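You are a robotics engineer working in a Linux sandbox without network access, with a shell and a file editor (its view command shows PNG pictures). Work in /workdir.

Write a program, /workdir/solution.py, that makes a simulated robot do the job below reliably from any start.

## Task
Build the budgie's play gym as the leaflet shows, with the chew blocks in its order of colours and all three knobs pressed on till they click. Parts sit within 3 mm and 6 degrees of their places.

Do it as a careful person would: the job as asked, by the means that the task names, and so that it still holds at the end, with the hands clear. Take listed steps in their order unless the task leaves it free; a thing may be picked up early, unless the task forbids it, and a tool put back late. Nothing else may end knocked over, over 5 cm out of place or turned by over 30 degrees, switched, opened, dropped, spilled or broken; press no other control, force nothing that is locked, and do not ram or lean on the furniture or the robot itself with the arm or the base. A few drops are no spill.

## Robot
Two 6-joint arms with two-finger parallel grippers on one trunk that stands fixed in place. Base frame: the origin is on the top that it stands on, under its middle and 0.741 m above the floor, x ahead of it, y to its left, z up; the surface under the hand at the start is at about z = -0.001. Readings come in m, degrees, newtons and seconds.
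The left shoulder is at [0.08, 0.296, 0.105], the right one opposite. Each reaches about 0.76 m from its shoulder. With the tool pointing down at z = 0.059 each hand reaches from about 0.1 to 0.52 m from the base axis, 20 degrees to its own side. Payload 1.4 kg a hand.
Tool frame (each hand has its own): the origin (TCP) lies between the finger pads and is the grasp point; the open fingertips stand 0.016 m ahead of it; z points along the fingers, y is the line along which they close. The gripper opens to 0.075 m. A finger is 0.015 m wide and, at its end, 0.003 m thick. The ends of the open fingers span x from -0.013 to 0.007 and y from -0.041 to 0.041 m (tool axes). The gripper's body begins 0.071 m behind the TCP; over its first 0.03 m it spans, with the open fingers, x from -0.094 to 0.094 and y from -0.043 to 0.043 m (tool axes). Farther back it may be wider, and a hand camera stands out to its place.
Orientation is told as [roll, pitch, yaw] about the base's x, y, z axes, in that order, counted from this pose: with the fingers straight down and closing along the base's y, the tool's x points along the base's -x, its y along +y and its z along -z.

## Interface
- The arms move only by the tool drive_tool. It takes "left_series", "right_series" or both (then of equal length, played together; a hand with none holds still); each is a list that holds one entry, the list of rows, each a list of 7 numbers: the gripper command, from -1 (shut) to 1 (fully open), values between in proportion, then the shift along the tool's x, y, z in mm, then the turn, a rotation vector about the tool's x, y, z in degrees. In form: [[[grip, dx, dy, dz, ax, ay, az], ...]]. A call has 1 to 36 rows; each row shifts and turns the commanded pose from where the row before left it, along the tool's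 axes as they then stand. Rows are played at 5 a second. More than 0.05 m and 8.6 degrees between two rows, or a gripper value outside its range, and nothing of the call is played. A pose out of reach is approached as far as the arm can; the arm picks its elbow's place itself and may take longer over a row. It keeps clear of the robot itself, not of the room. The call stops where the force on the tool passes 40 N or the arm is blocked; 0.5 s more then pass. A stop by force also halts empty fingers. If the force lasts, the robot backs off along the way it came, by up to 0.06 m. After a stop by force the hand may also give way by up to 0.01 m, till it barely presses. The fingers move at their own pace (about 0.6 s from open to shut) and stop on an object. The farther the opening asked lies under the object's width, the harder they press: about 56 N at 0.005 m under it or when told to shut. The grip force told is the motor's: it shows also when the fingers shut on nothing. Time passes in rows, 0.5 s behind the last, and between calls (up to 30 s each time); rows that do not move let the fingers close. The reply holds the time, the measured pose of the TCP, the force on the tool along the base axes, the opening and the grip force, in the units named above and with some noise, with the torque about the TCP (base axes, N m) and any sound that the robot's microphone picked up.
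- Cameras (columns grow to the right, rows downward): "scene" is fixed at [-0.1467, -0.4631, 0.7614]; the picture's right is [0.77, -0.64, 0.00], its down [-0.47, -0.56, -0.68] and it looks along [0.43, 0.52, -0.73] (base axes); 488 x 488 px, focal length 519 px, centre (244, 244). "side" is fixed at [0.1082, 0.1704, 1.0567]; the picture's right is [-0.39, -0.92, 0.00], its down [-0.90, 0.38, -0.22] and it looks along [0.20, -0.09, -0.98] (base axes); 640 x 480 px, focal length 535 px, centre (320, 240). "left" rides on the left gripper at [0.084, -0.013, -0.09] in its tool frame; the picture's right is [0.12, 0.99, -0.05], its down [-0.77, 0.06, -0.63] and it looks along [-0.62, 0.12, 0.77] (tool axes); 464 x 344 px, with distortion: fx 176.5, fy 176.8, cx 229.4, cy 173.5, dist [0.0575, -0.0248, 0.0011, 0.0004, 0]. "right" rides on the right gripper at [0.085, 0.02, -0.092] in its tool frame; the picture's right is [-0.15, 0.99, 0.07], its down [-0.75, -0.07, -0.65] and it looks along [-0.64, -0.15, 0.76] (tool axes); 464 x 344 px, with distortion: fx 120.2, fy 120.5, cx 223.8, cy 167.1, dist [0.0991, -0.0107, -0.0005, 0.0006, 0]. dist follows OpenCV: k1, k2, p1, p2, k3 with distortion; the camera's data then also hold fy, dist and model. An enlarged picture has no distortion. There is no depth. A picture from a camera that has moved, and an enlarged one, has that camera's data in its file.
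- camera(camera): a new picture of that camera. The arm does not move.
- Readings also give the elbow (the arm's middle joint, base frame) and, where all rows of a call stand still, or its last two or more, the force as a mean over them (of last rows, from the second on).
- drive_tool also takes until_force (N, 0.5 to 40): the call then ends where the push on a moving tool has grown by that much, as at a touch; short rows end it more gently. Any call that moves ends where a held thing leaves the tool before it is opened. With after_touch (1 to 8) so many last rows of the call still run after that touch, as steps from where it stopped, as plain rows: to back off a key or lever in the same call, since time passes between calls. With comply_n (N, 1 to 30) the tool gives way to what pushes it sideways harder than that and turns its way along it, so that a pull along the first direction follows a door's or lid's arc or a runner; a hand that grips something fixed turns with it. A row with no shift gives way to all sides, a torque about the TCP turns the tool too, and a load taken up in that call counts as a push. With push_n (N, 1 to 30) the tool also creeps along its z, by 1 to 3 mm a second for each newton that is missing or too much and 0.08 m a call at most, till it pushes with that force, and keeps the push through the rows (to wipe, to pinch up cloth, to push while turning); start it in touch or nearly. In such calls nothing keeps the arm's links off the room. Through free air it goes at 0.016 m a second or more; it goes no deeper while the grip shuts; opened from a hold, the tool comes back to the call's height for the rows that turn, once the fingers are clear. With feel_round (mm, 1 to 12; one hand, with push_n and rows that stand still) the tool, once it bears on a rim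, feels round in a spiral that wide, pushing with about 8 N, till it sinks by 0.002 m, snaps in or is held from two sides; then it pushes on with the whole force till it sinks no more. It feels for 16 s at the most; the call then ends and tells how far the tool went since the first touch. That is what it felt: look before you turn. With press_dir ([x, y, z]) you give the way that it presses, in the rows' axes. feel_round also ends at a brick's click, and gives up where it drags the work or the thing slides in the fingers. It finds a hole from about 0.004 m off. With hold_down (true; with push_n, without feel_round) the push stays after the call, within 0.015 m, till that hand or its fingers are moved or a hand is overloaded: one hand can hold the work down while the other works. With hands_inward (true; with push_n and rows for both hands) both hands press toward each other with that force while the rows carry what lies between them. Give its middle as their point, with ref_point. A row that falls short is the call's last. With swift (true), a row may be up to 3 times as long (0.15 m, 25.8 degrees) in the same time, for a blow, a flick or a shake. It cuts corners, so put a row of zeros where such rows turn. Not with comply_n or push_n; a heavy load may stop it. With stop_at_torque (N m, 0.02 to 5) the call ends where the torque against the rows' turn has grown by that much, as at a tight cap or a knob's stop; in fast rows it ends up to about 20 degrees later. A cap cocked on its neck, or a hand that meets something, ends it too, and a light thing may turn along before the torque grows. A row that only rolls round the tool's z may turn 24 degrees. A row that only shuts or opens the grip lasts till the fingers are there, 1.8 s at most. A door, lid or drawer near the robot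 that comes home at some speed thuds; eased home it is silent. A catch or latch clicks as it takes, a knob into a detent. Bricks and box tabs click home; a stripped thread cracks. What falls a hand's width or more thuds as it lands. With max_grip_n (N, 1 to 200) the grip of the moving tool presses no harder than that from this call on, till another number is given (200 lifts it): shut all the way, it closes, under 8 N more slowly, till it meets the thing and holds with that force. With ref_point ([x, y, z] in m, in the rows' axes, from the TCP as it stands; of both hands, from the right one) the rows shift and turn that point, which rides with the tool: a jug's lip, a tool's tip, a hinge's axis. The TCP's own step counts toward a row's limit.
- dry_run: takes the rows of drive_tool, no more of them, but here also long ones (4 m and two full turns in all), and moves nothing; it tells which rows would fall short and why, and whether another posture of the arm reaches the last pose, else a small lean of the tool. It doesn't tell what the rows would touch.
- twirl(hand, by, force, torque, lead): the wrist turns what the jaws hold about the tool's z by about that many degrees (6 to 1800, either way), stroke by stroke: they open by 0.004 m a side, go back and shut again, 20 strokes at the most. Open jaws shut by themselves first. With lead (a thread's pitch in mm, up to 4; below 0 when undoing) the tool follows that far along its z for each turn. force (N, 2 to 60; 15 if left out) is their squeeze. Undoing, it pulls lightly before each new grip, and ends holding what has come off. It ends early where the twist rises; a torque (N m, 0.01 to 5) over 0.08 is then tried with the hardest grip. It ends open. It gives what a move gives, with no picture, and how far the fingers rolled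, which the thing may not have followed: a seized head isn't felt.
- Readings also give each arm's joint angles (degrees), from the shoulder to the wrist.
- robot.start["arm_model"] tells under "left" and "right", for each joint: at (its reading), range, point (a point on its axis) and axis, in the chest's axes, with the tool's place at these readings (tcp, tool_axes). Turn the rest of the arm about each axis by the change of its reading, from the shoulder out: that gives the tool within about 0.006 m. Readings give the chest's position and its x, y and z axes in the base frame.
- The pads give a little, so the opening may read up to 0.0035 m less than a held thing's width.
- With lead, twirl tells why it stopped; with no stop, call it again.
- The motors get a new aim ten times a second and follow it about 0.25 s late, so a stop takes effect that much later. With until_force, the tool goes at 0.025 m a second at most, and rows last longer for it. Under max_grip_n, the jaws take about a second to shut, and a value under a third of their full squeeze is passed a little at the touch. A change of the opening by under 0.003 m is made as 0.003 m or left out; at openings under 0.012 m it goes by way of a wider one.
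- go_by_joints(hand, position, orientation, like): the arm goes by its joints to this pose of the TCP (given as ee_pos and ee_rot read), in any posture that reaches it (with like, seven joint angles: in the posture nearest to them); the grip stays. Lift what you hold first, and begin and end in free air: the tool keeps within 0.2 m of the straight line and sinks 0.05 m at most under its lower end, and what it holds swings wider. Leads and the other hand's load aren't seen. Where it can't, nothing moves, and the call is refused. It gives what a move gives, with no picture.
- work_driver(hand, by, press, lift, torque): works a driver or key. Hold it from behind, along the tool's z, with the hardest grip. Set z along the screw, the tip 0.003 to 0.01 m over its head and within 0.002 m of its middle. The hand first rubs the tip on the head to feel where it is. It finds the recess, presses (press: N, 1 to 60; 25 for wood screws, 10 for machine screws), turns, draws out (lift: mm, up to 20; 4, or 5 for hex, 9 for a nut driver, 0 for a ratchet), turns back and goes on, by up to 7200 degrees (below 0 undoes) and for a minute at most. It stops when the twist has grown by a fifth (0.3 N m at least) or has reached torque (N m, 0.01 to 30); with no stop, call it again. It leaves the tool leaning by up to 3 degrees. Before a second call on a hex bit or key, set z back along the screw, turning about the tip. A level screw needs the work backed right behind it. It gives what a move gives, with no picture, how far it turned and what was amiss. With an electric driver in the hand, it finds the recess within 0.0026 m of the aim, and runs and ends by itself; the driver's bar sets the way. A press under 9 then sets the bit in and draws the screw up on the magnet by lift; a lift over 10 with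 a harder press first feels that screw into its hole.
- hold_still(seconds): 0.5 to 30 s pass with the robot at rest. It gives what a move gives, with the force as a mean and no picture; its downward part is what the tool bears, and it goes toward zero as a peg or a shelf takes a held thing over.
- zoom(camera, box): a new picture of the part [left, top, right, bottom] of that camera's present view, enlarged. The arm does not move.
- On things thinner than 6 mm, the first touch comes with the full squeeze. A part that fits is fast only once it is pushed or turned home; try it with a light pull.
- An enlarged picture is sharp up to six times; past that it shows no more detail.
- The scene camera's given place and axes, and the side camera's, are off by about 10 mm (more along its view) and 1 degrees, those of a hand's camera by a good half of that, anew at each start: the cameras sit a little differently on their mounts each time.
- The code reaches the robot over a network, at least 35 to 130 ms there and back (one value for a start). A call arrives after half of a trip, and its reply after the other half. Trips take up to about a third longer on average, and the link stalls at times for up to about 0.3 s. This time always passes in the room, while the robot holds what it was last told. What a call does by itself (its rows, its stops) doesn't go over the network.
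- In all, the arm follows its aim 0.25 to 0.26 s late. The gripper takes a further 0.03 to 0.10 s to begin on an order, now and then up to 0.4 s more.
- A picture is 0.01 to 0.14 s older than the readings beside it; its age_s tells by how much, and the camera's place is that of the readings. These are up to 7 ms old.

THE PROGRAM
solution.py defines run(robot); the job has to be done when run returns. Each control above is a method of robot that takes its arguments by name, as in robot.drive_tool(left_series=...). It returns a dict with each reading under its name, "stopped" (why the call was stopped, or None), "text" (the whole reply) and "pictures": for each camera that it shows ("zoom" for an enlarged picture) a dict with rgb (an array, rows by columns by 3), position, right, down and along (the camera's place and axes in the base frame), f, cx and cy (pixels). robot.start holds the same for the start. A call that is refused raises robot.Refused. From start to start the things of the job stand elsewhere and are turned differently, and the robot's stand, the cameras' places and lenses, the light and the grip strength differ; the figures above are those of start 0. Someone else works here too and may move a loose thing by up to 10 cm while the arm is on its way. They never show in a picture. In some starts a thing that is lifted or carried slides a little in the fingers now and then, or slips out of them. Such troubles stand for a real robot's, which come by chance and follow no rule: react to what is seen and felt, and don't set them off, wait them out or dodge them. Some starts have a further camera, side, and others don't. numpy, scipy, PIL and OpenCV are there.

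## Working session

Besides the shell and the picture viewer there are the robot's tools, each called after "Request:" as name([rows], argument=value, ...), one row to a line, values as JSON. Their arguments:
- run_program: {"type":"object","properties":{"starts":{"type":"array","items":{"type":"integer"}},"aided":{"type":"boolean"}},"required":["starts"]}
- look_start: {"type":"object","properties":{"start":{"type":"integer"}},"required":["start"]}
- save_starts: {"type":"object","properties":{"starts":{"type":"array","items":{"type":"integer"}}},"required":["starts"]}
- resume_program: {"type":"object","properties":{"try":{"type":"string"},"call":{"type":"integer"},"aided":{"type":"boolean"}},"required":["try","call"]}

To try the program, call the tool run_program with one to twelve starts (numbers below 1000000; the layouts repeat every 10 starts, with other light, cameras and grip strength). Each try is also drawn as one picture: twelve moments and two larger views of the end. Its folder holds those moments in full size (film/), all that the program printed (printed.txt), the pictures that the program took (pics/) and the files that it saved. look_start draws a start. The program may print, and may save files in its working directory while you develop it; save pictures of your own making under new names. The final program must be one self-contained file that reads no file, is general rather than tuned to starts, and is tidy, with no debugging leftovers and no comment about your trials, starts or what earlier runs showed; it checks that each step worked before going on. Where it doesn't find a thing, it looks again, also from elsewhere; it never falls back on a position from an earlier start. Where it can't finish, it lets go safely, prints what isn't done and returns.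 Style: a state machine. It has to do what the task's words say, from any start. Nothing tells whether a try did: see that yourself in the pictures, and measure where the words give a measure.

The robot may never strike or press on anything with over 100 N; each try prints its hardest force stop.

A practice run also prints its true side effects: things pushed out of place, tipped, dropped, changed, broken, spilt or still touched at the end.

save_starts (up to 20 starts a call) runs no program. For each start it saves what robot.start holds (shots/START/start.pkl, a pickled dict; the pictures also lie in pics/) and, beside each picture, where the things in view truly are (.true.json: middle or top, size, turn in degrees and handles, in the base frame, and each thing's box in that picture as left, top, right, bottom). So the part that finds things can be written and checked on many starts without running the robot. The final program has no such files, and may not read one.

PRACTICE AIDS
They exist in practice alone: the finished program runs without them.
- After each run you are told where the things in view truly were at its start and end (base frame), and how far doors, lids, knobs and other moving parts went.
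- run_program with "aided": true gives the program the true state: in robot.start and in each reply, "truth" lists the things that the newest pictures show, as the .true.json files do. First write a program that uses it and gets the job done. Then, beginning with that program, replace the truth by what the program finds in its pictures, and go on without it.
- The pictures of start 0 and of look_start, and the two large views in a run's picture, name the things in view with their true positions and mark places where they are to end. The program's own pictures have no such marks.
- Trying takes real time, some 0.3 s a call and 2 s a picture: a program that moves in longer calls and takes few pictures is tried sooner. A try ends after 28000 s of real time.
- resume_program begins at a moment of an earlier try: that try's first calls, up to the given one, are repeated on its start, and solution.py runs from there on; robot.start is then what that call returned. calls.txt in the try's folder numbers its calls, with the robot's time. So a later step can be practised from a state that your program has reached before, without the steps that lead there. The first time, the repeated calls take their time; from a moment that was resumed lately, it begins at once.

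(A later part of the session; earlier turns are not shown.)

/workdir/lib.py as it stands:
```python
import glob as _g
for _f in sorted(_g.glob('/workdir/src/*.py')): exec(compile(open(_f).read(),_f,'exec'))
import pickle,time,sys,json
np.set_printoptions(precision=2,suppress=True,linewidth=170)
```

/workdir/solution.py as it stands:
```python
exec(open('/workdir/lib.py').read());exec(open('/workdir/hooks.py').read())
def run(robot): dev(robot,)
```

```bash
cd /workdir && ls && wc -l src/*.py && cat build.py && cat stub.sh
```

```text
__pycache__
boardfits.pkl
boardfits2.pkl
build.py
cal1.py
ckpt.py
cmp.py
colstat.py
cover.py
cs.sh
d2.py
d3.py
dev0.py
dev1.py
dev_resume.py
devv.py
diag.py
disturb.py
dry2.pkl
e1.py
e2.py
e3.py
e4.py
e5.py
e6.py
e7.py
e8.py
ed.py
fail.pkl
finit.pkl
fl.sh
hooks.py
judge.py
kin.pkl
lf1.py
lg.sh
lib.py
m.sh
mont.py
o1
o2
off.py
old
p1.txt
p2.txt
pc.py
pics
plantest.py
pm.py
pm.sh
pt.sh
raw.py
refit.py
rest.py
runs
seg.sh
settled.py
shares.py
shots
solution.py
src
stands.py
start0
stub.sh
sw1.py
t1.py
t2.py
t3.py
t4.py
t5.py
t6.py
t7.py
used.py
v
views.pkl
   219 src/a_geom.py
   244 src/b_shapes.py
   329 src/c_vision.py
    92 src/d_rig.py
   184 src/e_arm.py
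   118 src/f_parts.py
   157 src/g_space.py
   302 src/h_eyes.py
   226 src/i_plan.py
   168 src/j_gauge.py
   397 src/k_fitter.py
   244 src/z_job.py
  2680 total
import glob,re,sys
text=''.join(open(p).read() for p in sorted(glob.glob('/workdir/src/*.py')))
text='\n'.join(l for l in text.split('\n') if not l.strip().startswith('log('))
text=text.replace('''    def run(self, state=State.WAKE):
''','''    def run(self):
        state = State.WAKE
''')
compile(text,'solution.py','exec')
open(sys.argv[1] if len(sys.argv)>1 else '/workdir/solution.py','w').write(text)
print(len(text.split('\n')),'lines; longest',max(map(len,text.split('\n'))))
#!/bin/bash
# stub.sh 'args of dev'
cat > /workdir/solution.py <<EOT
exec(open('/workdir/lib.py').read());exec(open('/workdir/hooks.py').read())
def run(robot): dev(robot,$1)
EOT
```

```bash
cd /workdir && cat src/f_parts.py src/z_job.py
```

```text
# ---------------------------------------------------------------- the things on the table, and how they can be gripped

UPRIGHT = np.eye(4)
LEANS = (-33, -22, -11, 0, 10, 20, 30, 38, 45)
STEEP_LEANS = (-60, -45, 53, 62, 75)


@dataclass
class Grip:
    T: np.ndarray  # the tool's pose on the part
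    width: float
    cost: float


def pinches(scale, point, across, down, width, depth, leans=LEANS, cants=(0,), cost=0.0):
    """Grips that close along `across` on a point, with the fingertips `depth` farther down than it.
    They lean about the closing line; on a round rod they may also cant about the rod."""
    grips = []
    for lean, cant in itertools.product(np.multiply(leans, DEG), np.multiply(cants, DEG)):
        spare = depth * scale - 6 * abs(np.sin(lean)) - width / 2 * abs(np.sin(cant))
        overlap = np.clip(spare / max(np.cos(lean), 0.5), 3, 15)
        T = frame_from(np.multiply(point, scale * MM), across, down) @ spin(X, cant) @ spin(Y, -lean)
        awkward = cost + 0.8 * (lean - 10 * DEG) ** 2 + 8 * cant ** 2
        grips.append(Grip(T @ pose((-MM, 0, (overlap - 16) * MM)), width * scale * MM, awkward))
    return grips


class Kind:
    """What things of one kind share. Of the ways that it may rest on a level top, the first is the usual one;
    `patch` is the size in square millimetres that its colour shows in a picture, around the point `anchor`,
    `mark` is the piece of it that is looked for first, and `touches` are the grips that set it true once it is fitted."""

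    def __init__(self, scale, pieces, patch, symmetries=(UPRIGHT,), rests=(UPRIGHT,), grips=(), touches=(), anchor=None, mark=None):
        self.shape, self.mark, self.patch = Shape(pieces, scale), Shape(mark or pieces, scale), patch * MM ** 2
        self.symmetries, self.grips, self.touches = np.array(symmetries), sum(grips, []), sum(touches, [])
        self.anchor = self.shape.middle if anchor is None else np.multiply(anchor, scale * MM)
        self.rests = [shifted(T, -np.r_[apply(T, self.anchor)[:2], apply(T, self.shape.points)[:, 2].min()]) for T in rests]


def kit(s):
    """The kinds of things by name, at the scale s."""
    lying, over, all_round, ways = spin(X, np.pi / 2), spin(X, np.pi), turns(Z, 24), (1, -1)
    every_lean, high_leans = LEANS + STEEP_LEANS, (-60, -30, -15, 0, 10, 20, 30, 40, 50, 60, 75, 90)
    slanting = (-75, -60, -45, -30, 30, 45, 53, 62, 75)

    def knob(radius, height):
        grips = [pinches(s, (0, 0, 0.5 * height), Y, -Z, 2 * radius, 0.5 * height - 3, every_lean),
                 pinches(s, (0, 0, 0.4 * height), Y, Z, 2 * radius, 7, (-45, -30, 40, 50, 60), cost=1)]
        return Kind(s, knob_pieces(radius, height), 3.6 * radius ** 2, all_round, (UPRIGHT, lying, over), grips)

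    return {
        "board": Kind(s, board_pieces(), 36000, anchor=(0, 0, 24)),
        "rack": Kind(s, rack_pieces(), 15000, anchor=(0, -2, 18), mark=rack_pieces()[:1]),
        "leaflet": Kind(1, leaflet_pieces(), 5500, anchor=apply(PAGE, (120.7, 45, 0)), mark=plan_pieces()),
        "ball": Kind(1, ball_pieces(), 3200, all_round, anchor=(0, 0, 35)),
        "ladder side": Kind(s, side_pieces(), 4500, rests=(lying, inverse(lying), UPRIGHT), anchor=(10, 0, 32), grips=[
            *(pinches(s, (33, 0, 66), way * Y, -Z, 9.8, 10, every_lean) for way in ways),
            *(pinches(s, (35.9, 0, 76), way * X, -Z, 35.8, 12, every_lean, cost=0.3) for way in ways)]),
        "rung": Kind(s, rung_pieces(), 900, products(all_round, turns(Y, 2)), (lying,), [
            pinches(s, (0, 0, -z), X, -Y, 14, 5.5, cost=z / 40) for z in (2, 7, 12)]),
        "chew post": Kind(s, post_pieces(116.5, 34), 1300, all_round, (lying,), [
            *(pinches(s, (0, 0, z), Y, -Z, 10, 14, high_leans, cost=z / 100) for z in (65, 85, 103)),
            pinches(s, (0, 0, 70), Y, -Z, 10, 8, (-75, -60, 60, 75), cost=1.5)]),
        "swing post": Kind(s, post_pieces(192, 170), 3000, all_round, (lying,), [
            *(pinches(s, (0, 0, z), Y, -Z, 18, 14, high_leans, cost=z / 100) for z in (100, 120, 140, 158)),
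            pinches(s, (0, 0, 110), Y, -Z, 18, 8, (-75, -60, 60, 75, 90), cost=2)]),
        "cup": Kind(s, cup_pieces(), 1100, all_round, (UPRIGHT, lying, over), [
            pinches(s, (0, 0, 27), Y, -Z, 44, 11, every_lean), pinches(s, (0, 0, 10), Y, Z, 44, 11, every_lean, cost=1)]),
        "block": Kind(s, pierced_pieces(0, 30, 18), 1000, products(turns(Z, 4), turns(X, 2)), (UPRIGHT, lying), [
            pinches(s, (0, 0, 3), Y, -Z, 30, 9, every_lean)], [pinches(s, (0, 0, 0), Y, -Z, 30, 9, slanting)]),
        "purple knob": knob(10, 20.5),
        "red knob": knob(12, 24),
        "beam": Kind(s, beam_pieces(), 2300, products(turns(Z, 2), turns(X, 2)), (UPRIGHT, lying), [
            pinches(s, (x, 0, 0), Y, -Z, 12, 5, cants=(-18, -9, 0, 9, 18), cost=abs(x) / 15) for x in (0, 25)]),
        "swing": Kind(s, swing_pieces(), 1100, rests=(spin(X, -86.5 * DEG), spin(X, 87.4 * DEG)), anchor=(0, 0, 0), grips=[
            pinches(s, (x, 0, 0), way * Z, face * Y, 14, 5.5, (-20, 0, 15, 30), (-22, 0, 22), abs(x) / 60)
            for way in ways for face in ways for x in (-20, 0, 20)], touches=[
            pinches(s, (0, 0, HOOK_SEAT), way * Y, -Z, 15, 12, cants=(-30, -15, 0, 15, 30)) for way in ways])}


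class Thing(Body):
    """A thing of the job. Its pose is None while it is not found; `base` is the board or rack that carries it,
    `seat` tells how it sits there, and `stall` is its seat on the rack. `missed_at` lists where it was expected and not seen."""

    def __init__(self, name, colour):
        super().__init__(name, None, colour=colour)
        self.kind, self.base, self.seat, self.stall, self.missed_at = None, None, None, None, []

    @property
    def home(self):
        return self.seat.parent.T @ self.seat.mean

    @property
    def deviation(self):
        return offset(self.seat.relative(), self.seat.mean, self.shape.middle)

    @property
    def in_place(self):
        return norm(self.deviation[:3]) < 3 * MM and norm(self.deviation[3:]) < 6 * DEG

    @property
    def needs_truing(self):
        """Whether it is a block that has turned on its post, or the swing and has slid along its beam."""
        return self.name == "block" and abs(self.deviation[5]) > 4 * DEG or self.name == "swing" and abs(self.deviation[0]) > 1.7 * MM


# How loosely a part sits where it belongs.
PLAY = {"ladder side": leeway(0.4, (1.5, 0.2, 0.3)), "rung": leeway((0.6, 0.6, 2), 0.7), "block": leeway(0.5, (0.5, 0.5, 6)),
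        "beam": leeway((1.5, 1.5, 0.5), (2, 0.3, 1)), "swing": leeway((3, 1, 0.7), (2, 0.5, 0.7), pose(HOOK_SEAT * MM * Z))}
SNUG = leeway((0.3, 0.3, 0.5), 0.6)
SLIDING = leeway((3, 1, 0.03), (2, 0.1, 0.7), pose(HOOK_SEAT * MM * Z))
BLOCK_COLOURS = ("blue", "orange", "green", "pink")
THINGS = ([("board", "wood"), ("rack", "rack"), ("leaflet", None), ("ball", "lime")]
          + [("ladder side", "green")] * 2 + [("rung", "wood")] * 3 + [("swing post", "wood")] * 2 + [("red knob", "red")] * 2
          + [("block", colour) for colour in BLOCK_COLOURS]
          + [("chew post", "wood"), ("beam", "wood"), ("cup", "white"), ("purple knob", "purple"), ("swing", "yellow")])


# ---------------------------------------------------------------- the state machine

PATIENCE = 8  # setbacks in a row before the job is given up
MOST_STEPS = 300


class State(Enum):
    WAKE = auto()
    CALIBRATE = auto()
    READ = auto()
    SURVEY = auto()
    CHOOSE = auto()
    SHOVE = auto()
    PICK = auto()
    SET_DOWN = auto()
    FIT = auto()
    INSPECT = auto()
    SET_TRUE = auto()
    RECOVER = auto()
    GIVE_UP = auto()
    DONE = auto()


class Job:
    """Each state is a method that does its step, checks it and returns the next state."""

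    def __init__(self, robot):
        self.robot, self.rig = robot, Rig()
        self.arms = {hand: Arm(robot, hand, self.rig) for hand in HANDS}
        self.world = World(self.rig, self.arms)
        self.eyes, self.planner = Eyes(robot, self.world), Planner(self.world)
        self.gauge = Gauge(self.eyes)
        self.fitter = Fitter(self.gauge, self.planner)
        self.places, self.plan, self.last_seen = [], None, None
        self.setbacks, self.interrupted, self.trued = [], None, []

    @property
    def place(self):
        """The next place to fill."""
        return next((place for place in self.places if not place.part), None)

    def run(self, state=State.WAKE):
        for _ in range(MOST_STEPS):
            if state is State.DONE:
                return
            log('STATE',state.name,CHECKPOINT(self,state))
            try:
                state = getattr(self, state.name.lower())()
            except (Setback, self.robot.Refused) as setback:
                print(f"{state.name}: {setback}")
                log('SETBACK',setback)
                self.setbacks.append(setback)
                if isinstance(setback, Lost) and setback.thing in self.world.parts:
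                    self.forget(setback.thing)
                self.interrupted = self.interrupted if state is State.RECOVER else state
                state = State.RECOVER if len(self.setbacks) <= PATIENCE else State.GIVE_UP
        self.give_up()

    def spares(self):
        """The parts at hand that suit the next place."""
        return [part for part in self.world.standing() if self.place.takes(part) and part.base is not self.world.board]

    def require(self, things, near=None):
        if not self.eyes.find(things, near):
            raise Setback("not found: " + ", ".join(thing.name for thing in things if thing.T is None))

    def forget(self, thing):
        """Notes that a thing has to be looked for, and so has all that was fitted onto it."""
        if thing.T is not None:
            self.last_seen = thing.middle
            thing.missed_at.append(thing.middle)
        thing.base, thing.seat = None, None
        self.world.put(thing, None)
        for place in self.places:
            if place.part and (place.part is thing or not all(below.part for below in place.supports)):
                place.part.T, place.part.base, place.part.seat, place.part = None, None, None, None

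    def take_stock(self, base):
        """Forgets the board or the rack if it has gone, or else those things on it that have.
        Returns the parts that weren't seen but must be there, since others rest on them."""
        unseen, proven = self.gauge.missing(base), []
        for place in reversed(self.places):
            if place.part and (place.part not in unseen or place.part in proven):
                proven += [below.part for below in place.supports]
        for thing in [base] if base in unseen else [thing for thing in unseen if thing not in proven]:
            log('GONE',thing.name)
            self.forget(thing)
        return [thing for thing in unseen if thing in proven]

    def park(self):
        for arm in self.arms.values():
            self.world.park(arm)

    def wake(self):
        """Draws the hands back and finds how their cameras sit."""
        for arm in self.arms.values():
            bearing = arm.q[0] / DEG * np.sign(ARM_BASE[arm.hand][1])
            drawn_back = posture(arm.hand, bearing, 0.2, max(arm.T[2, 3], 0.17), 8)
            arm.follow(arm.paced(np.linspace(arm.q, drawn_back, 30), 0.15))
        for arm in self.arms.values():
            for bearing in (20, -20, 55):
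                self.world.travel(arm, posture(arm.hand, bearing, 0.17, 0.13, -12))
                if self.eyes.calibrate_mount(arm):
                    break
            self.world.park(arm)
        return State.CALIBRATE

    def calibrate(self):
        """Finds the board, the rack and the leaflet, and learns the arms' errors from how they see the board.
        The leaflet is sought first so that the arms keep clear of it, and again as the errors become known."""
        world, eyes = self.world, self.eyes
        self.require([world.board])
        eyes.find([world.leaflet], looks=0)
        for _ in range(2):
            for arm in self.arms.values():
                for camera in eyes.fixed:
                    eyes.sight_board(camera)
                steady = eyes.calibrate_arm(arm)
                eyes.choose_rest(arm)
                world.park(arm)
                if not steady and len(self.setbacks) < PATIENCE / 2:
                    eyes.start_afresh()
                    raise Lost(world.board)
            world.leaflet.T = None
            world.rescale()
            self.require([world.rack, world.leaflet], 0.5 * X)
        return State.READ

    def read(self):
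        colours = self.eyes.read_order()
        print("The blocks go on in this order:", ", ".join(colours))
        self.places, self.setbacks = leaflet_places(colours), []
        return State.SURVEY

    def survey(self):
        """Finds whatever is not found yet. A part that was lost may have dropped into its place, or back into the rack."""
        self.park()
        self.require([self.world.board, self.world.rack], self.last_seen)
        for arm in self.arms.values():
            self.eyes.choose_rest(arm)
        if self.plan and self.plan.part.T is None and self.place and self.place.takes(self.plan.part):
            if len(self.setbacks) > 1 or norm((self.last_seen - goal_of(self.world, self.place)[:3, 3])[:2]) < 0.08:
                self.fitter.confirm(self.plan.part, self.place)
        for part in self.world.parts:
            if part.T is None and part.stall:
                self.gauge.on_seat(part, self.world.rack, part.stall)
        self.eyes.find(self.world.parts if self.plan else self.world.things, self.last_seen, thorough=self.plan is not None)
        if self.plan and self.plan.arm.held:
            return State.FIT if self.plan.stopover is None and self.place.takes(self.plan.part) else State.SET_DOWN
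        if self.place and not self.spares():
            raise Setback(f"no {self.place.name} is to be found")
        return State.CHOOSE

    def choose(self):
        """Picks the part, the arm and the grip for the next place."""
        if self.place is None:
            return State.INSPECT
        if not self.spares():
            return State.SURVEY
        plans = [self.planner.plan(part, self.planner.berth_in(self.place, part), 0.7 * len(self.setbacks)) for part in self.spares()]
        self.plan = min(plans, key=lambda plan: plan.cost)
        log('PLACE',self.place.name,self.plan.arm.hand,'%.1f'%self.plan.cost,'stopover' if self.plan.stopover is not None else '')
        fumbling = self.interrupted is State.PICK and len(self.setbacks) in (3, 6)
        if not self.plan.part.base and (fumbling or not np.isfinite(self.plan.cost)):
            return State.SHOVE
        if not np.isfinite(self.plan.cost):
            raise Lost(self.plan.part.base)
        return State.PICK

    def shove(self):
        self.interrupted = None
        self.fitter.shove(self.plan.part)
        self.last_seen, self.plan.part.T = self.plan.part.middle, None
        return State.SURVEY

    def pick(self):
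        self.fitter.pick(self.plan)
        return State.FIT if self.plan.stopover is None else State.SET_DOWN

    def set_down(self):
        self.fitter.set_down(self.plan.arm, self.plan.stopover)
        return State.CHOOSE

    def fit(self):
        self.last_seen = goal_of(self.world, self.place)[:3, 3]
        (self.fitter.hang if self.place.name == "swing" else self.fitter.insert)(self.plan.arm, self.place)
        self.setbacks.clear()
        return State.CHOOSE

    def inspect(self):
        """Looks the finished gym over and takes the hands away."""
        unseen = self.take_stock(self.world.board)
        if self.place:
            raise Setback(f"the {self.place.name} is no longer in its place")
        for name in ("block", "swing"):
            parts = [part for part in self.world.parts if part.name == name]
            self.gauge.examine(self.world.board, np.vstack([part.box for part in parts]))
            log('  examined',*[p.deviation/spread(1,1) for p in parts],TRUEX())
            if untrue := [part for part in parts if part.needs_truing and self.trued.count(part) < 4]:
                self.trued.append(untrue[0])
                return State.SET_TRUE
        self.park()
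        askew = [place.name for place in self.places if place.part in unseen or not place.part.in_place]
        log('FINAL',*['%s %.1f/%.0f'%(p.name[-4:],norm(p.part.deviation[:3])*1e3,norm(p.part.deviation[3:])/DEG) for p in self.places])
        print(f"Built, but not seen to sit true: {', '.join(askew)}" if askew else "The play gym is built.")
        return State.DONE

    def set_true(self):
        (self.fitter.centre if self.trued[-1].name == "swing" else self.fitter.square)(self.trued[-1])
        return State.INSPECT

    def recover(self):
        """Frees the hands and works out what has to be found again."""
        setback = self.setbacks[-1]
        for arm in self.arms.values():
            self.fitter.back_off(arm)
        if not self.places:
            return self.interrupted
        if isinstance(setback, Lost) and setback.thing.T is not None:
            self.take_stock(setback.thing)
        all_found = all(thing.T is not None for thing in (self.world.board, self.world.rack))
        return State.SET_DOWN if all_found and self.plan and self.plan.arm.held and len(self.setbacks) % 2 == 0 else State.SURVEY

    def give_up(self):
        """Lays down what the hands hold, takes them away and tells what is left."""
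        fitter = self.fitter
        for arm in self.arms.values():
            with suppress(Setback, self.robot.Refused):
                fitter.back_off(arm)
            for get_rid_of_part in (fitter.set_down, fitter.set_down, fitter.lower, fitter.let_go):
                with suppress(Setback, self.robot.Refused):
                    if arm.held:
                        get_rid_of_part(arm)
            with suppress(Setback, self.robot.Refused):
                self.world.park(arm)
        left = [place.name for place in self.places or leaflet_places(BLOCK_COLOURS) if not place.part]
        print("Not done:", ", ".join(left) or "the last check")
        return State.DONE


def run(robot):
    Job(robot).run()
```

```bash
cd /workdir && cat src/k_fitter.py
```

```text
# ---------------------------------------------------------------- handling parts

HOVER, ENTRY = 0.0045, 0.007
SHOULDER_JOINT, FINE_JOINTS = 1, [1, 3, 4, 5]
WIGGLE = turns(Z, 6)[:, :3, 0]
HOOK_WEIGHTS = np.array([1, 1, 0.3, 0.01, 0.04, 0.04])


class Fitter:
    def __init__(self, gauge, planner):
        self.gauge, self.planner, self.world = gauge, planner, gauge.world

    def vantage(self, arm, T):
        """Joint angles a little way back from a tool pose, with the hand as clear of things as it can be."""
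        ups, backs = corners((0, 0.015, 0.03), (0.03, 0.045, 0.06), [0]).T[:2]
        q = joints_for(arm.hand, np.array([shifted(T, up * Z) @ pose(-back * Z) for up, back in zip(ups, backs)]))
        gaps = self.world.gaps(arm, q, arm.opening, self.world.obstacles())[0]
        return q[np.argmax(np.minimum(gaps, 0.022) - 0.1 * ups - 0.05 * backs - (arm.room(q) < DEG))]

    def sight(self, arm, part, off):
        """Measures a part that is about to be picked up."""
        expected = part.T
        if not (self.gauge.group(arm, part.base, part.box, off).share(part) > 0.42 if part.base else self.gauge.loose(arm, part, off)):
            part.T = expected
            raise Lost(part.base or part)
        moved = offset(part.T, expected, part.shape.middle)
        log('  moved',moved/spread(1,1))
        if norm(moved[:3]) > 14 * MM or norm(moved[3:]) > 10 * DEG:
            raise Setback(f"the {part.name} has moved")

    def close_in(self, arm, T):
        """Brings the open fingers to a pose. Where they stay to one side of it, they draw back and aim past it."""
        aim = T
        for attempt in range(3):
            miss = (inverse(T) @ arm.T)[:3, 3]
            if attempt and norm(miss[:2]) > 3 * MM:
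                aim = aim @ pose(-0.6 * miss * [1, 1, 0])
                arm.glide(aim @ pose(-0.01 * Z), aim)
            elif norm(miss) > 1.6 * MM:
                arm.glide(aim)
        if norm(offset(arm.T, T)[:3]) > 9 * MM:
            raise Setback("the fingers did not get round the part")

    def pick(self, plan):
        arm, part, to_tool = plan.arm, plan.part, inverse(plan.hold)
        arm.opening = plan.grip.width + PICK_SLACK
        self.world.go(arm, self.vantage(arm, part.T @ to_tool))
        self.sight(arm, part, 6)
        arm.glide(part.T @ to_tool @ pose(-STANDOFF * Z), part.T @ to_tool)
        self.sight(arm, part, 1.5)
        self.close_in(arm, part.T @ to_tool)
        log('  settled',twist(inverse(part.T@to_tool)@arm.T)/spread(1,1))
        arm.grip(0)
        log('  width %.1f of %.1f'%(arm.width*1e3,plan.grip.width*1e3))
        if abs(arm.width + MM - plan.grip.width) > 3 * MM:
            arm.grip(plan.grip.width + PICK_SLACK)
            raise Setback(f"the fingers missed the {part.name}")
        arm.held, arm.hold, arm.first_hold, part.base, part.seat = part, plan.hold, plan.hold, None, None
        arm.glide(shifted(arm.T, self.planner.rise(part, part.T) * Z))
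        self.check_hold(arm)

    def shove(self, part):
        """Pushes a part that can't be gripped where it lies a little way over the table."""
        arm, poses = self.planner.shove(part)
        on_part, arm.opening = inverse(part.T) @ poses, SHOVING_WIDTH
        self.world.go(arm, self.vantage(arm, poses[1]))
        self.sight(arm, part, 6)
        arm.glide(*part.T @ on_part[:2])
        arm.glide(*part.T @ on_part[2:], speed=0.04)
        stroke = unit(poses[-1, :3, 3] - poses[-2, :3, 3])
        arm.glide(shifted(arm.T, -0.01 * stroke), shifted(arm.T, 0.04 * Z - 0.01 * stroke))
        part.T = shifted(part.T, STROKE * stroke)

    def check_hold(self, arm, views=()):
        """Measures the held part, and tells whether it is seen and whether it still sits about as it did."""
        before = arm.hold
        seen = self.gauge.hold(arm, views)
        log('  hold',seen,twist(arm.hold@inverse(before))/spread(1,1))
        return seen, norm(rotvec(arm.hold @ inverse(before))) < 4 * DEG

    def costs(self, arm, berth):
        return self.planner.rate(arm, arm.held, berth, arm.hold[None], np.array([arm.width]), RELEASE_SLACK)[0]

    def carry(self, arm, berth):
        """Takes the held part to the outer end of the berth's best way, and returns that way's number."""
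        for _ in range(3):
            costs = self.costs(arm, berth)
            if feasible := np.isfinite(costs).any():
                self.world.go(arm, joints_for(arm.hand, berth.ways[costs.argmin(), -1] @ inverse(arm.hold)))
            if self.check_hold(arm)[1] and feasible:
                return costs.argmin()
        raise Setback(f"the {arm.held.name} sits badly in the fingers")

    def measure(self, arm, place, off=0):
        """Measures the held part against its place. Only the swing may have turned in the fingers, since it is steered by its hooks."""
        part, board = arm.held, self.world.board
        points = apply(shifted(goal_of(self.world, place), place.depth * self.world.scale * MM * Z), part.shape.box)
        if "post" in place.name:
            points[:, 2] = np.minimum(points[:, 2], points[:, 2].min() + 0.03)
        else:
            points = np.vstack([points, part.box])
        fit = self.gauge.group(arm, board, points, off)
        needed = [below.part for below in place.supports if off or "knob" in place.name]
        if self.gauge.agreement(fit, arm, board) < 0.47 or any(map(fit.lacks, needed)):
            raise Lost(board)
        if fit.share(part) < 0.66:
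            seen, steady = self.check_hold(arm, [view for view, body in fit.pairs if body is part])
            if not seen or not (steady or part.name == "swing"):
                raise Setback(f"the {part.name} is not seen to sit in the fingers as it did")

    def look(self, arm, place, number, off=0):
        """Measures, and returns one of the held part's ways to its place."""
        self.measure(arm, place, off)
        log('  seen',offset(arm.held.T,self.planner.berth_in(place, arm.held).ways[number][0])/spread(1,1),TRUE(arm.held))
        return self.planner.berth_in(place, arm.held).ways[number]

    def trim(self, arm, mouth):
        """The turns of the shoulder and the wrist that bring the held part to a pose, and by how much
        it would miss if the shoulder alone turned."""
        part = arm.held
        foot = np.r_[part.middle[:2], part.box[:, 2].min()]
        levers = np.r_[1, 1, 1, 0.02, 0.02, 0.7 * norm((part.box - foot)[:, :2]).max()]
        wanted = -offset(part.T, mouth, apply(inverse(part.T), foot)) * levers
        J, change = jacobian(arm.hand, arm.q, foot) * levers[:, None], np.zeros(6)
        change[FINE_JOINTS] = np.linalg.lstsq(J[:, FINE_JOINTS], wanted, rcond=None)[0]
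        return change, norm((wanted - J[:, SHOULDER_JOINT] * wanted[2] / J[2, SHOULDER_JOINT])[[0, 1, 5]])

    def dip(self, arm, q, distance):
        """The joint angles with the shoulder alone turned till the held part is so much lower."""
        return q - np.eye(6)[SHOULDER_JOINT] * distance / jacobian(arm.hand, q, arm.held.middle)[2, SHOULDER_JOINT]

    def aim(self, arm, place, number, way, bias):
        """Lines the part up just over its place. The big joints move in jerks, so the wrist makes the last corrections."""
        for attempt in range(5):
            hover = self.dip(arm, joints_for(arm.hand, shifted(way[1], bias) @ inverse(arm.hold)), -HOVER)
            for _ in range(2):
                if np.any(np.abs(hover - arm.q)[:3] > 0.45 * DEG) or arm.held.T[2, 3] < way[1, 2, 3] + 1.5 * MM:
                    arm.glide(tool_pose(arm.hand, hover))
            for _ in range(4 if attempt else 0):
                change, miss = self.trim(arm, shifted(way[1], bias))
                if miss > 0.5 * MM:
                    arm.flex(change[3:])
            way = self.look(arm, place, number)
            log('  miss %.2f'%(1e3*self.trim(arm, shifted(way[1], bias))[1]))
            if self.trim(arm, shifted(way[1], bias))[1] < (0.55 + 0.15 * attempt) * MM:
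                break
        return way

    def enter(self, arm, way):
        """Lowers the part into the mouth of its place, rocking it lightly if it stays on the rim."""
        part = arm.held
        commands = arm.commands_for(np.linspace(arm.q, self.dip(arm, arm.q, part.T[2, 3] - way[1, 2, 3] + ENTRY), 5)[1:])[0]
        arm.play(commands)
        log('  entered',offset(part.T,way[1])/spread(1,1))
        if part.T[2, 3] > way[1, 2, 3] - 3 * MM:
            arm.lean(commands[-1], part.middle, [*(2 * WIGGLE), *(3 * WIGGLE[::-1] - 2 * Z), -Z], 1)
            log('  rocked',offset(part.T,way[1])/spread(1,1))
        return part.T[2, 3] < way[1, 2, 3] - 3 * MM

    def push_home(self, arm, place, number, way):
        """Slides the part down to its seat, and tells whether it got there. A block settles the last bit by itself."""
        part = arm.held
        seat = shifted(way[0], offset(part.T, way[0])[:3] * [0.5, 0.5, 0])
        path = arm.paced(arm.line(seat @ inverse(arm.hold)), 0.04)
        commands = arm.commands_for(path)[0]
        for rows in np.array_split(np.arange(len(path)), 1 + int((part.T[2, 3] - seat[2, 3]) / 0.02)):
            arm.play(commands[rows])
            log('  down',offset(part.T,way[0])/spread(1,1))
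            if arm.T[2, 3] > tool_pose(arm.hand, path[rows[-1]])[2, 3] + 0.015:
                return False
        for push, rock in ((3, WIGGLE[:0]), (7, 1.5 * WIGGLE), (14, 2 * WIGGLE[::-1])):
            arm.lean(commands[-1], part.middle, [*(rock - push * Z), -push * Z])
            log('  pushed',offset(part.T,way[0])/spread(1,1))
            arm.relax()
            if -self.look(arm, place, number)[0, 2, 3] + part.T[2, 3] < (4.5 if part.name == "block" and push > 3 else 2) * MM:
                return True
        return False

    def press_on(self, arm, place, number, way):
        """Presses a knob that sits on its pin harder and harder, and tells whether it clicked."""
        part, clicked = arm.held, arm.clicked
        arm.relax()
        way = self.look(arm, place, number)
        sunk = way[1, 2, 3] - part.T[2, 3]
        if sunk < 2 * MM or norm(offset(part.T, way[1])[:2]) > max(2 * MM, 0.6 * sunk):
            return False
        rest = arm.command
        for push in range(4, 40, 4):
            before = part.middle
            if not clicked:
                arm.lean(rest, part.middle, [-push * Z], 3)
                clicked = arm.clicked
                log('  pushed',push,offset(part.T,way[0])/spread(1,1),arm.reply[arm.hand+'_contact_force'],TRUE(part))
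            if norm(part.middle - before) > 9 * MM:
                break
        arm.relax()
        self.look(arm, place, number)
        return clicked

    def insert(self, arm, place):
        part = arm.held
        number = self.carry(arm, self.planner.berth_in(place, part))
        way = self.look(arm, place, number, 4)
        for bias in (0 * Z, 0 * Z, *(1.5 * MM * turns(Z, 4)[[0, 2, 1, 3], :3, 0])):
            way = self.aim(arm, place, number, way, bias)
            if self.enter(arm, way) and (self.press_on if "knob" in place.name else self.push_home)(arm, place, number, way):
                return self.leave(arm, part, place, number)
            arm.relax()
            arm.glide(shifted(arm.T, (way[1, 2, 3] + HOVER - part.T[2, 3]) * Z))
        raise Setback(f"the {part.name} would not go in")

    def steer(self, arm, place, stations, tolerance=3 * MM):
        """Takes the swing through poses on the board, and sets its hooks true at the last."""
        swing, board, hooks = arm.held, self.world.board, pose(HOOK_SEAT * self.world.scale * MM * Z)

        def miss():
            return twist(inverse(board.T @ stations[-1] @ hooks) @ swing.T @ hooks)

        for attempt in range(3):
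            if not attempt or norm(miss()[:3]) > 5 * MM:
                arm.glide(*board.T @ (stations[-1:] if attempt else stations) @ inverse(arm.hold), speed=0.05)
            for _ in range(3):
                if norm(miss() * HOOK_WEIGHTS) > tolerance:
                    arm.correct(swing.T @ hooks, miss(), HOOK_WEIGHTS)
            self.measure(arm, place)
            log('  stage',miss()/spread(1,1),self.hooked(swing,place),TRUE(swing),TRUE(place.under.part))
            if norm(miss() * HOOK_WEIGHTS) < 1.5 * tolerance and norm(miss()[:3]) < 5 * MM:
                break

    def hooked(self, swing, place):
        """Whether the beam lies within both of the swing's hooks."""
        size = self.world.scale * MM
        beam = apply(inverse(swing.T) @ place.under.part.T, np.outer((-WIRE_SPAN, WIRE_SPAN), size * X)) / size
        log('  hooked',(beam - HOOK_SEAT * Z)[:,1:].ravel())
        return bool(np.all(np.abs(beam - HOOK_SEAT * Z)[:, 1:] < 6.5))

    def way_on_board(self, place, swing, number):
        return inverse(self.world.board.T) @ self.planner.berth_in(place, swing).ways[number]

    def hook_on(self, arm, place, number, way):
        """Brings the swing's hooks round the beam and lets it down. The frame gives when they touch it, so the way
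        is only laid anew while they are clear of it."""
        swing = arm.held
        self.steer(arm, place, way[-1:])
        self.steer(arm, place, way[PASSING:-1][::-1])
        self.steer(arm, place, way[UNHOOKED:PASSING][::-1], 2 * MM)
        for bias in (0, 2 * MM, -2 * MM):
            way, station = self.way_on_board(place, swing, number), HOOKED
            self.steer(arm, place, way[[AT_TIPS]] @ pose(-bias * Y), 1.5 * MM)
            self.steer(arm, place, way[[HOOKED]] @ pose(-bias * Y))
            while station and self.hooked(swing, place):
                station -= 1
                self.steer(arm, place, way[[station]], 2 * MM if station else MM)
            if self.hooked(swing, place):
                return
            self.steer(arm, place, way[station:UNHOOKED + 1])
        raise Setback("the swing's hooks would not go round the beam")

    def unhook(self, arm, swing, place, way):
        """Takes the swing back the way it came, looking at each station."""
        nearest = norm(apply(self.world.board.T @ way, swing.shape.box) - swing.box).mean(1).argmin()
        for station in way[nearest:]:
            with suppress(Setback):
                if arm.held:
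                    self.steer(arm, place, station[None])
        if not arm.held:
            raise Lost(swing)

    def hang(self, arm, place):
        """Hangs the swing. Once its hooks are round the beam it is let go, whatever else is amiss."""
        swing = arm.held
        number = self.carry(arm, self.planner.berth_in(place, swing))
        self.measure(arm, place, 4)
        way = self.way_on_board(place, swing, number)
        try:
            self.hook_on(arm, place, number, way)
        except Setback:
            log('  trouble',sys.exception())
            if not self.hooked(swing, place):
                self.unhook(arm, swing, place, way)
                raise
        self.leave(arm, swing, place, number)

    def let_go(self, arm):
        """Opens the fingers as far as they have room, and draws them away."""
        widths = arm.width + MM + RELEASE_SLACK * np.array([1, 1.7, 2.5])
        gaps = self.world.gaps(arm, np.tile(arm.q, (3, 1)), widths, self.world.obstacles())[0]
        arm.held = None
        arm.grip(widths[gaps > min(gaps[0] - 0.1 * MM, 5 * MM)].max())
        self.withdraw(arm)

    def withdraw(self, arm):
        arm.glide(arm.T @ pose(-STANDOFF * Z), tool_pose(arm.hand, self.vantage(arm, arm.T)))

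    def back_off(self, arm):
        """Gets a hand out from among things: backward with open fingers, or straight up with any part but the swing,
        whose hooks could catch on the beam."""
        arm.relax()
        if arm.held and arm.held.name != "swing":
            arm.glide(shifted(arm.T, self.planner.rise(arm.held, arm.held.T) * Z))
        elif not arm.held and min(self.world.gaps(arm, arm.q[None], arm.width, self.world.obstacles())) < 0.015:
            self.world.travel(arm, self.vantage(arm, arm.T))

    def leave(self, arm, part, place, number):
        """Lets go of a part in its place and checks that it stays there."""
        self.let_go(arm)
        if not self.confirm(part, place, number, None if part.name == "swing" else arm):
            raise Setback(f"the {part.name} did not stay in its place")

    def confirm(self, part, place, number=0, arm=None):
        """Looks whether a part sits in a place, and if so counts it as fitted. Else it is loose or lost."""
        host = place.hosts[0][0].part if len(place.hosts) == 1 else self.world.board
        part.T = goal_of(self.world, place) @ part.kind.symmetries[number % len(part.kind.symmetries)]
        seen = self.gauge.on_seat(part, self.world.board, Link(part, PLAY.get(part.name, SNUG), host), arm)
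        if seen and (part.in_place or part.name == "swing"):
            place.part = part
        else:
            part.base, part.seat = None, None
        return place.part is part

    def reach_for(self, part, shift=0 * X):
        """Takes open fingers near a fitted part and measures it. Returns the plan to touch it."""
        plan = self.planner.touch(part, part.home @ pose(shift))
        log('  touch',plan.cost,plan.arm.hand)
        if plan.cost > 14:
            raise Setback(f"there is no room to set the {part.name} true")
        plan.arm.opening = plan.grip.width + PICK_SLACK + 4 * MM
        self.world.go(plan.arm, self.vantage(plan.arm, part.home @ pose(shift) @ inverse(plan.hold)))
        self.sight(plan.arm, part, 5)
        return plan

    def square(self, block):
        """Turns a block square to the board by closing the fingers on it."""
        plan = self.reach_for(block)
        arm, to_tool = plan.arm, inverse(plan.hold)
        arm.glide(block.home @ to_tool @ pose(-STANDOFF * Z), block.home @ to_tool)
        self.sight(arm, block, 1.5)
        self.close_in(arm, block.home @ to_tool)
        arm.grip(plan.grip.width - 3 * MM)
        self.let_go(arm)

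    def sway(self):
        """Where along the board the top of the swing's frame stands. It gives a little when it is pushed."""
        return apply(inverse(self.world.board.T), [part.middle for part in self.world.parts if part.name == "red knob"])[:, 0].mean()

    def centre(self, swing):
        """Slides the swing to the beam's middle: the fingers straddle the beam between the hooks and push one along.
        From there the camera can't tell higher from farther, so the swing's height is kept as it was last measured."""
        swing.seat = Link(swing, SLIDING, swing.seat.parent, swing.seat.mean @ pose(swing.deviation[2] * Z))
        way = -np.sign(swing.deviation[0]) * X
        plan = self.reach_for(swing, 0.02 * way)
        arm, opening = plan.arm, plan.arm.opening
        stations = nudges(np.outer(np.arange(0, 0.04, 0.5 * MM), np.r_[way, 0, 0, 0])) @ inverse(plan.hold)
        centres, radii, _ = arm.balls(joints_for(arm.hand, swing.T @ stations), plan.grip.width)
        to_tool = stations[np.argmax(clearance(centres, [swing], radii).min(1) < 4 * MM)]
        arm.glide(swing.T @ to_tool @ pose(-STANDOFF * Z), swing.T @ to_tool)
        self.sight(arm, swing, 1.5)
        self.close_in(arm, swing.T @ to_tool)
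        at_rest = self.sway()
        arm.grip(plan.grip.width)
        for _ in range(8):
            self.sight(arm, swing, 0)
            off = swing.deviation[0] - self.sway() + at_rest
            log('  centring %.1f %.1f'%(off*1e3,self.sway()*1e3),swing.deviation/spread(1,1),offset(arm.T,swing.T@to_tool)/spread(1,1),TRUE(swing),TRUEX())
            if off * way[0] > -0.7 * MM:
                break
            arm.correct(shifted(swing.T, arm.T[:3, 3] - swing.T[:3, 3]), np.clip(off, -3 * MM, 3 * MM) * np.eye(6)[0], HOOK_WEIGHTS)
        arm.grip(opening)
        self.withdraw(arm)

    def set_down(self, arm, spot=None):
        """Lays the held part on the table, at the spot if that suits the way it is held, and as low as the fingertips allow."""
        part, offers = arm.held, []
        for drop, T in itertools.product((0, 7 * MM), [spot] * (spot is not None) + [*self.planner.free_places(part)]):
            offers.append((self.costs(arm, berth := self.planner.berth_at(part, shifted(T, drop * Z))).min() + 2 * drop / MM, berth))
            if offers[-1][0] < 6:
                break
        if not offers:
            raise Setback("there is no free place on the table")
        berth = min(offers, key=lambda offer: offer[0])[1]
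        T = berth.ways[self.carry(arm, berth), 0]
        commands = arm.commands_for(arm.paced(arm.line(T @ inverse(arm.hold)), 0.04))[0]
        arm.play(commands)
        arm.lean(commands[-1], part.middle, [-1.5 * Z])
        arm.relax()
        part.T = T
        self.let_go(arm)

    def lower(self, arm):
        """Lets the held part down onto whatever lies under it."""
        drops = np.arange(0, 0.5, MM)
        points = apply(arm.held.T, arm.held.shape.skin) - drops[:, None, None] * Z
        gaps = np.minimum(clearance(points, self.world.obstacles()), points[..., 2] - self.world.rig.table).min(1)
        arm.glide(shifted(arm.T, -drops[np.argmax(gaps < MM)] * Z))
        self.let_go(arm)
```

```bash
cd /workdir && cat seg.sh lg.sh && ls runs | tail -8 && grep -n "SETBACK" runs/046_*/printed.txt | head -30
```

```text
#!/bin/bash
# seg.sh run_start pattern before after [nth]
n=$(grep -n "$2" runs/$1/log.txt | sed -n "${5:-1}p" | cut -d: -f1); a=$((n-$3)); [ $a -lt 1 ] && a=1; ./lg.sh $1 $a $((n+$4))
#!/bin/bash
# lg.sh run [from to] : compact log
sed -n "${2:-1},${3:-\$}p" runs/$1*/log.txt | cut -c13- | sed 's/  */ /g;s/\[ /[/g;s/ \]/]/g;s/^ //;s/ group / /;s/ [a-z][a-z]0\b//g' | awk '/^fit|^STATE|^settled|^width/{printf "%s; ",$0;next}{print}'
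043_start209
044_start205
046_start188
046_start199
046_start203
046_start204
046_start205
046_start209
```

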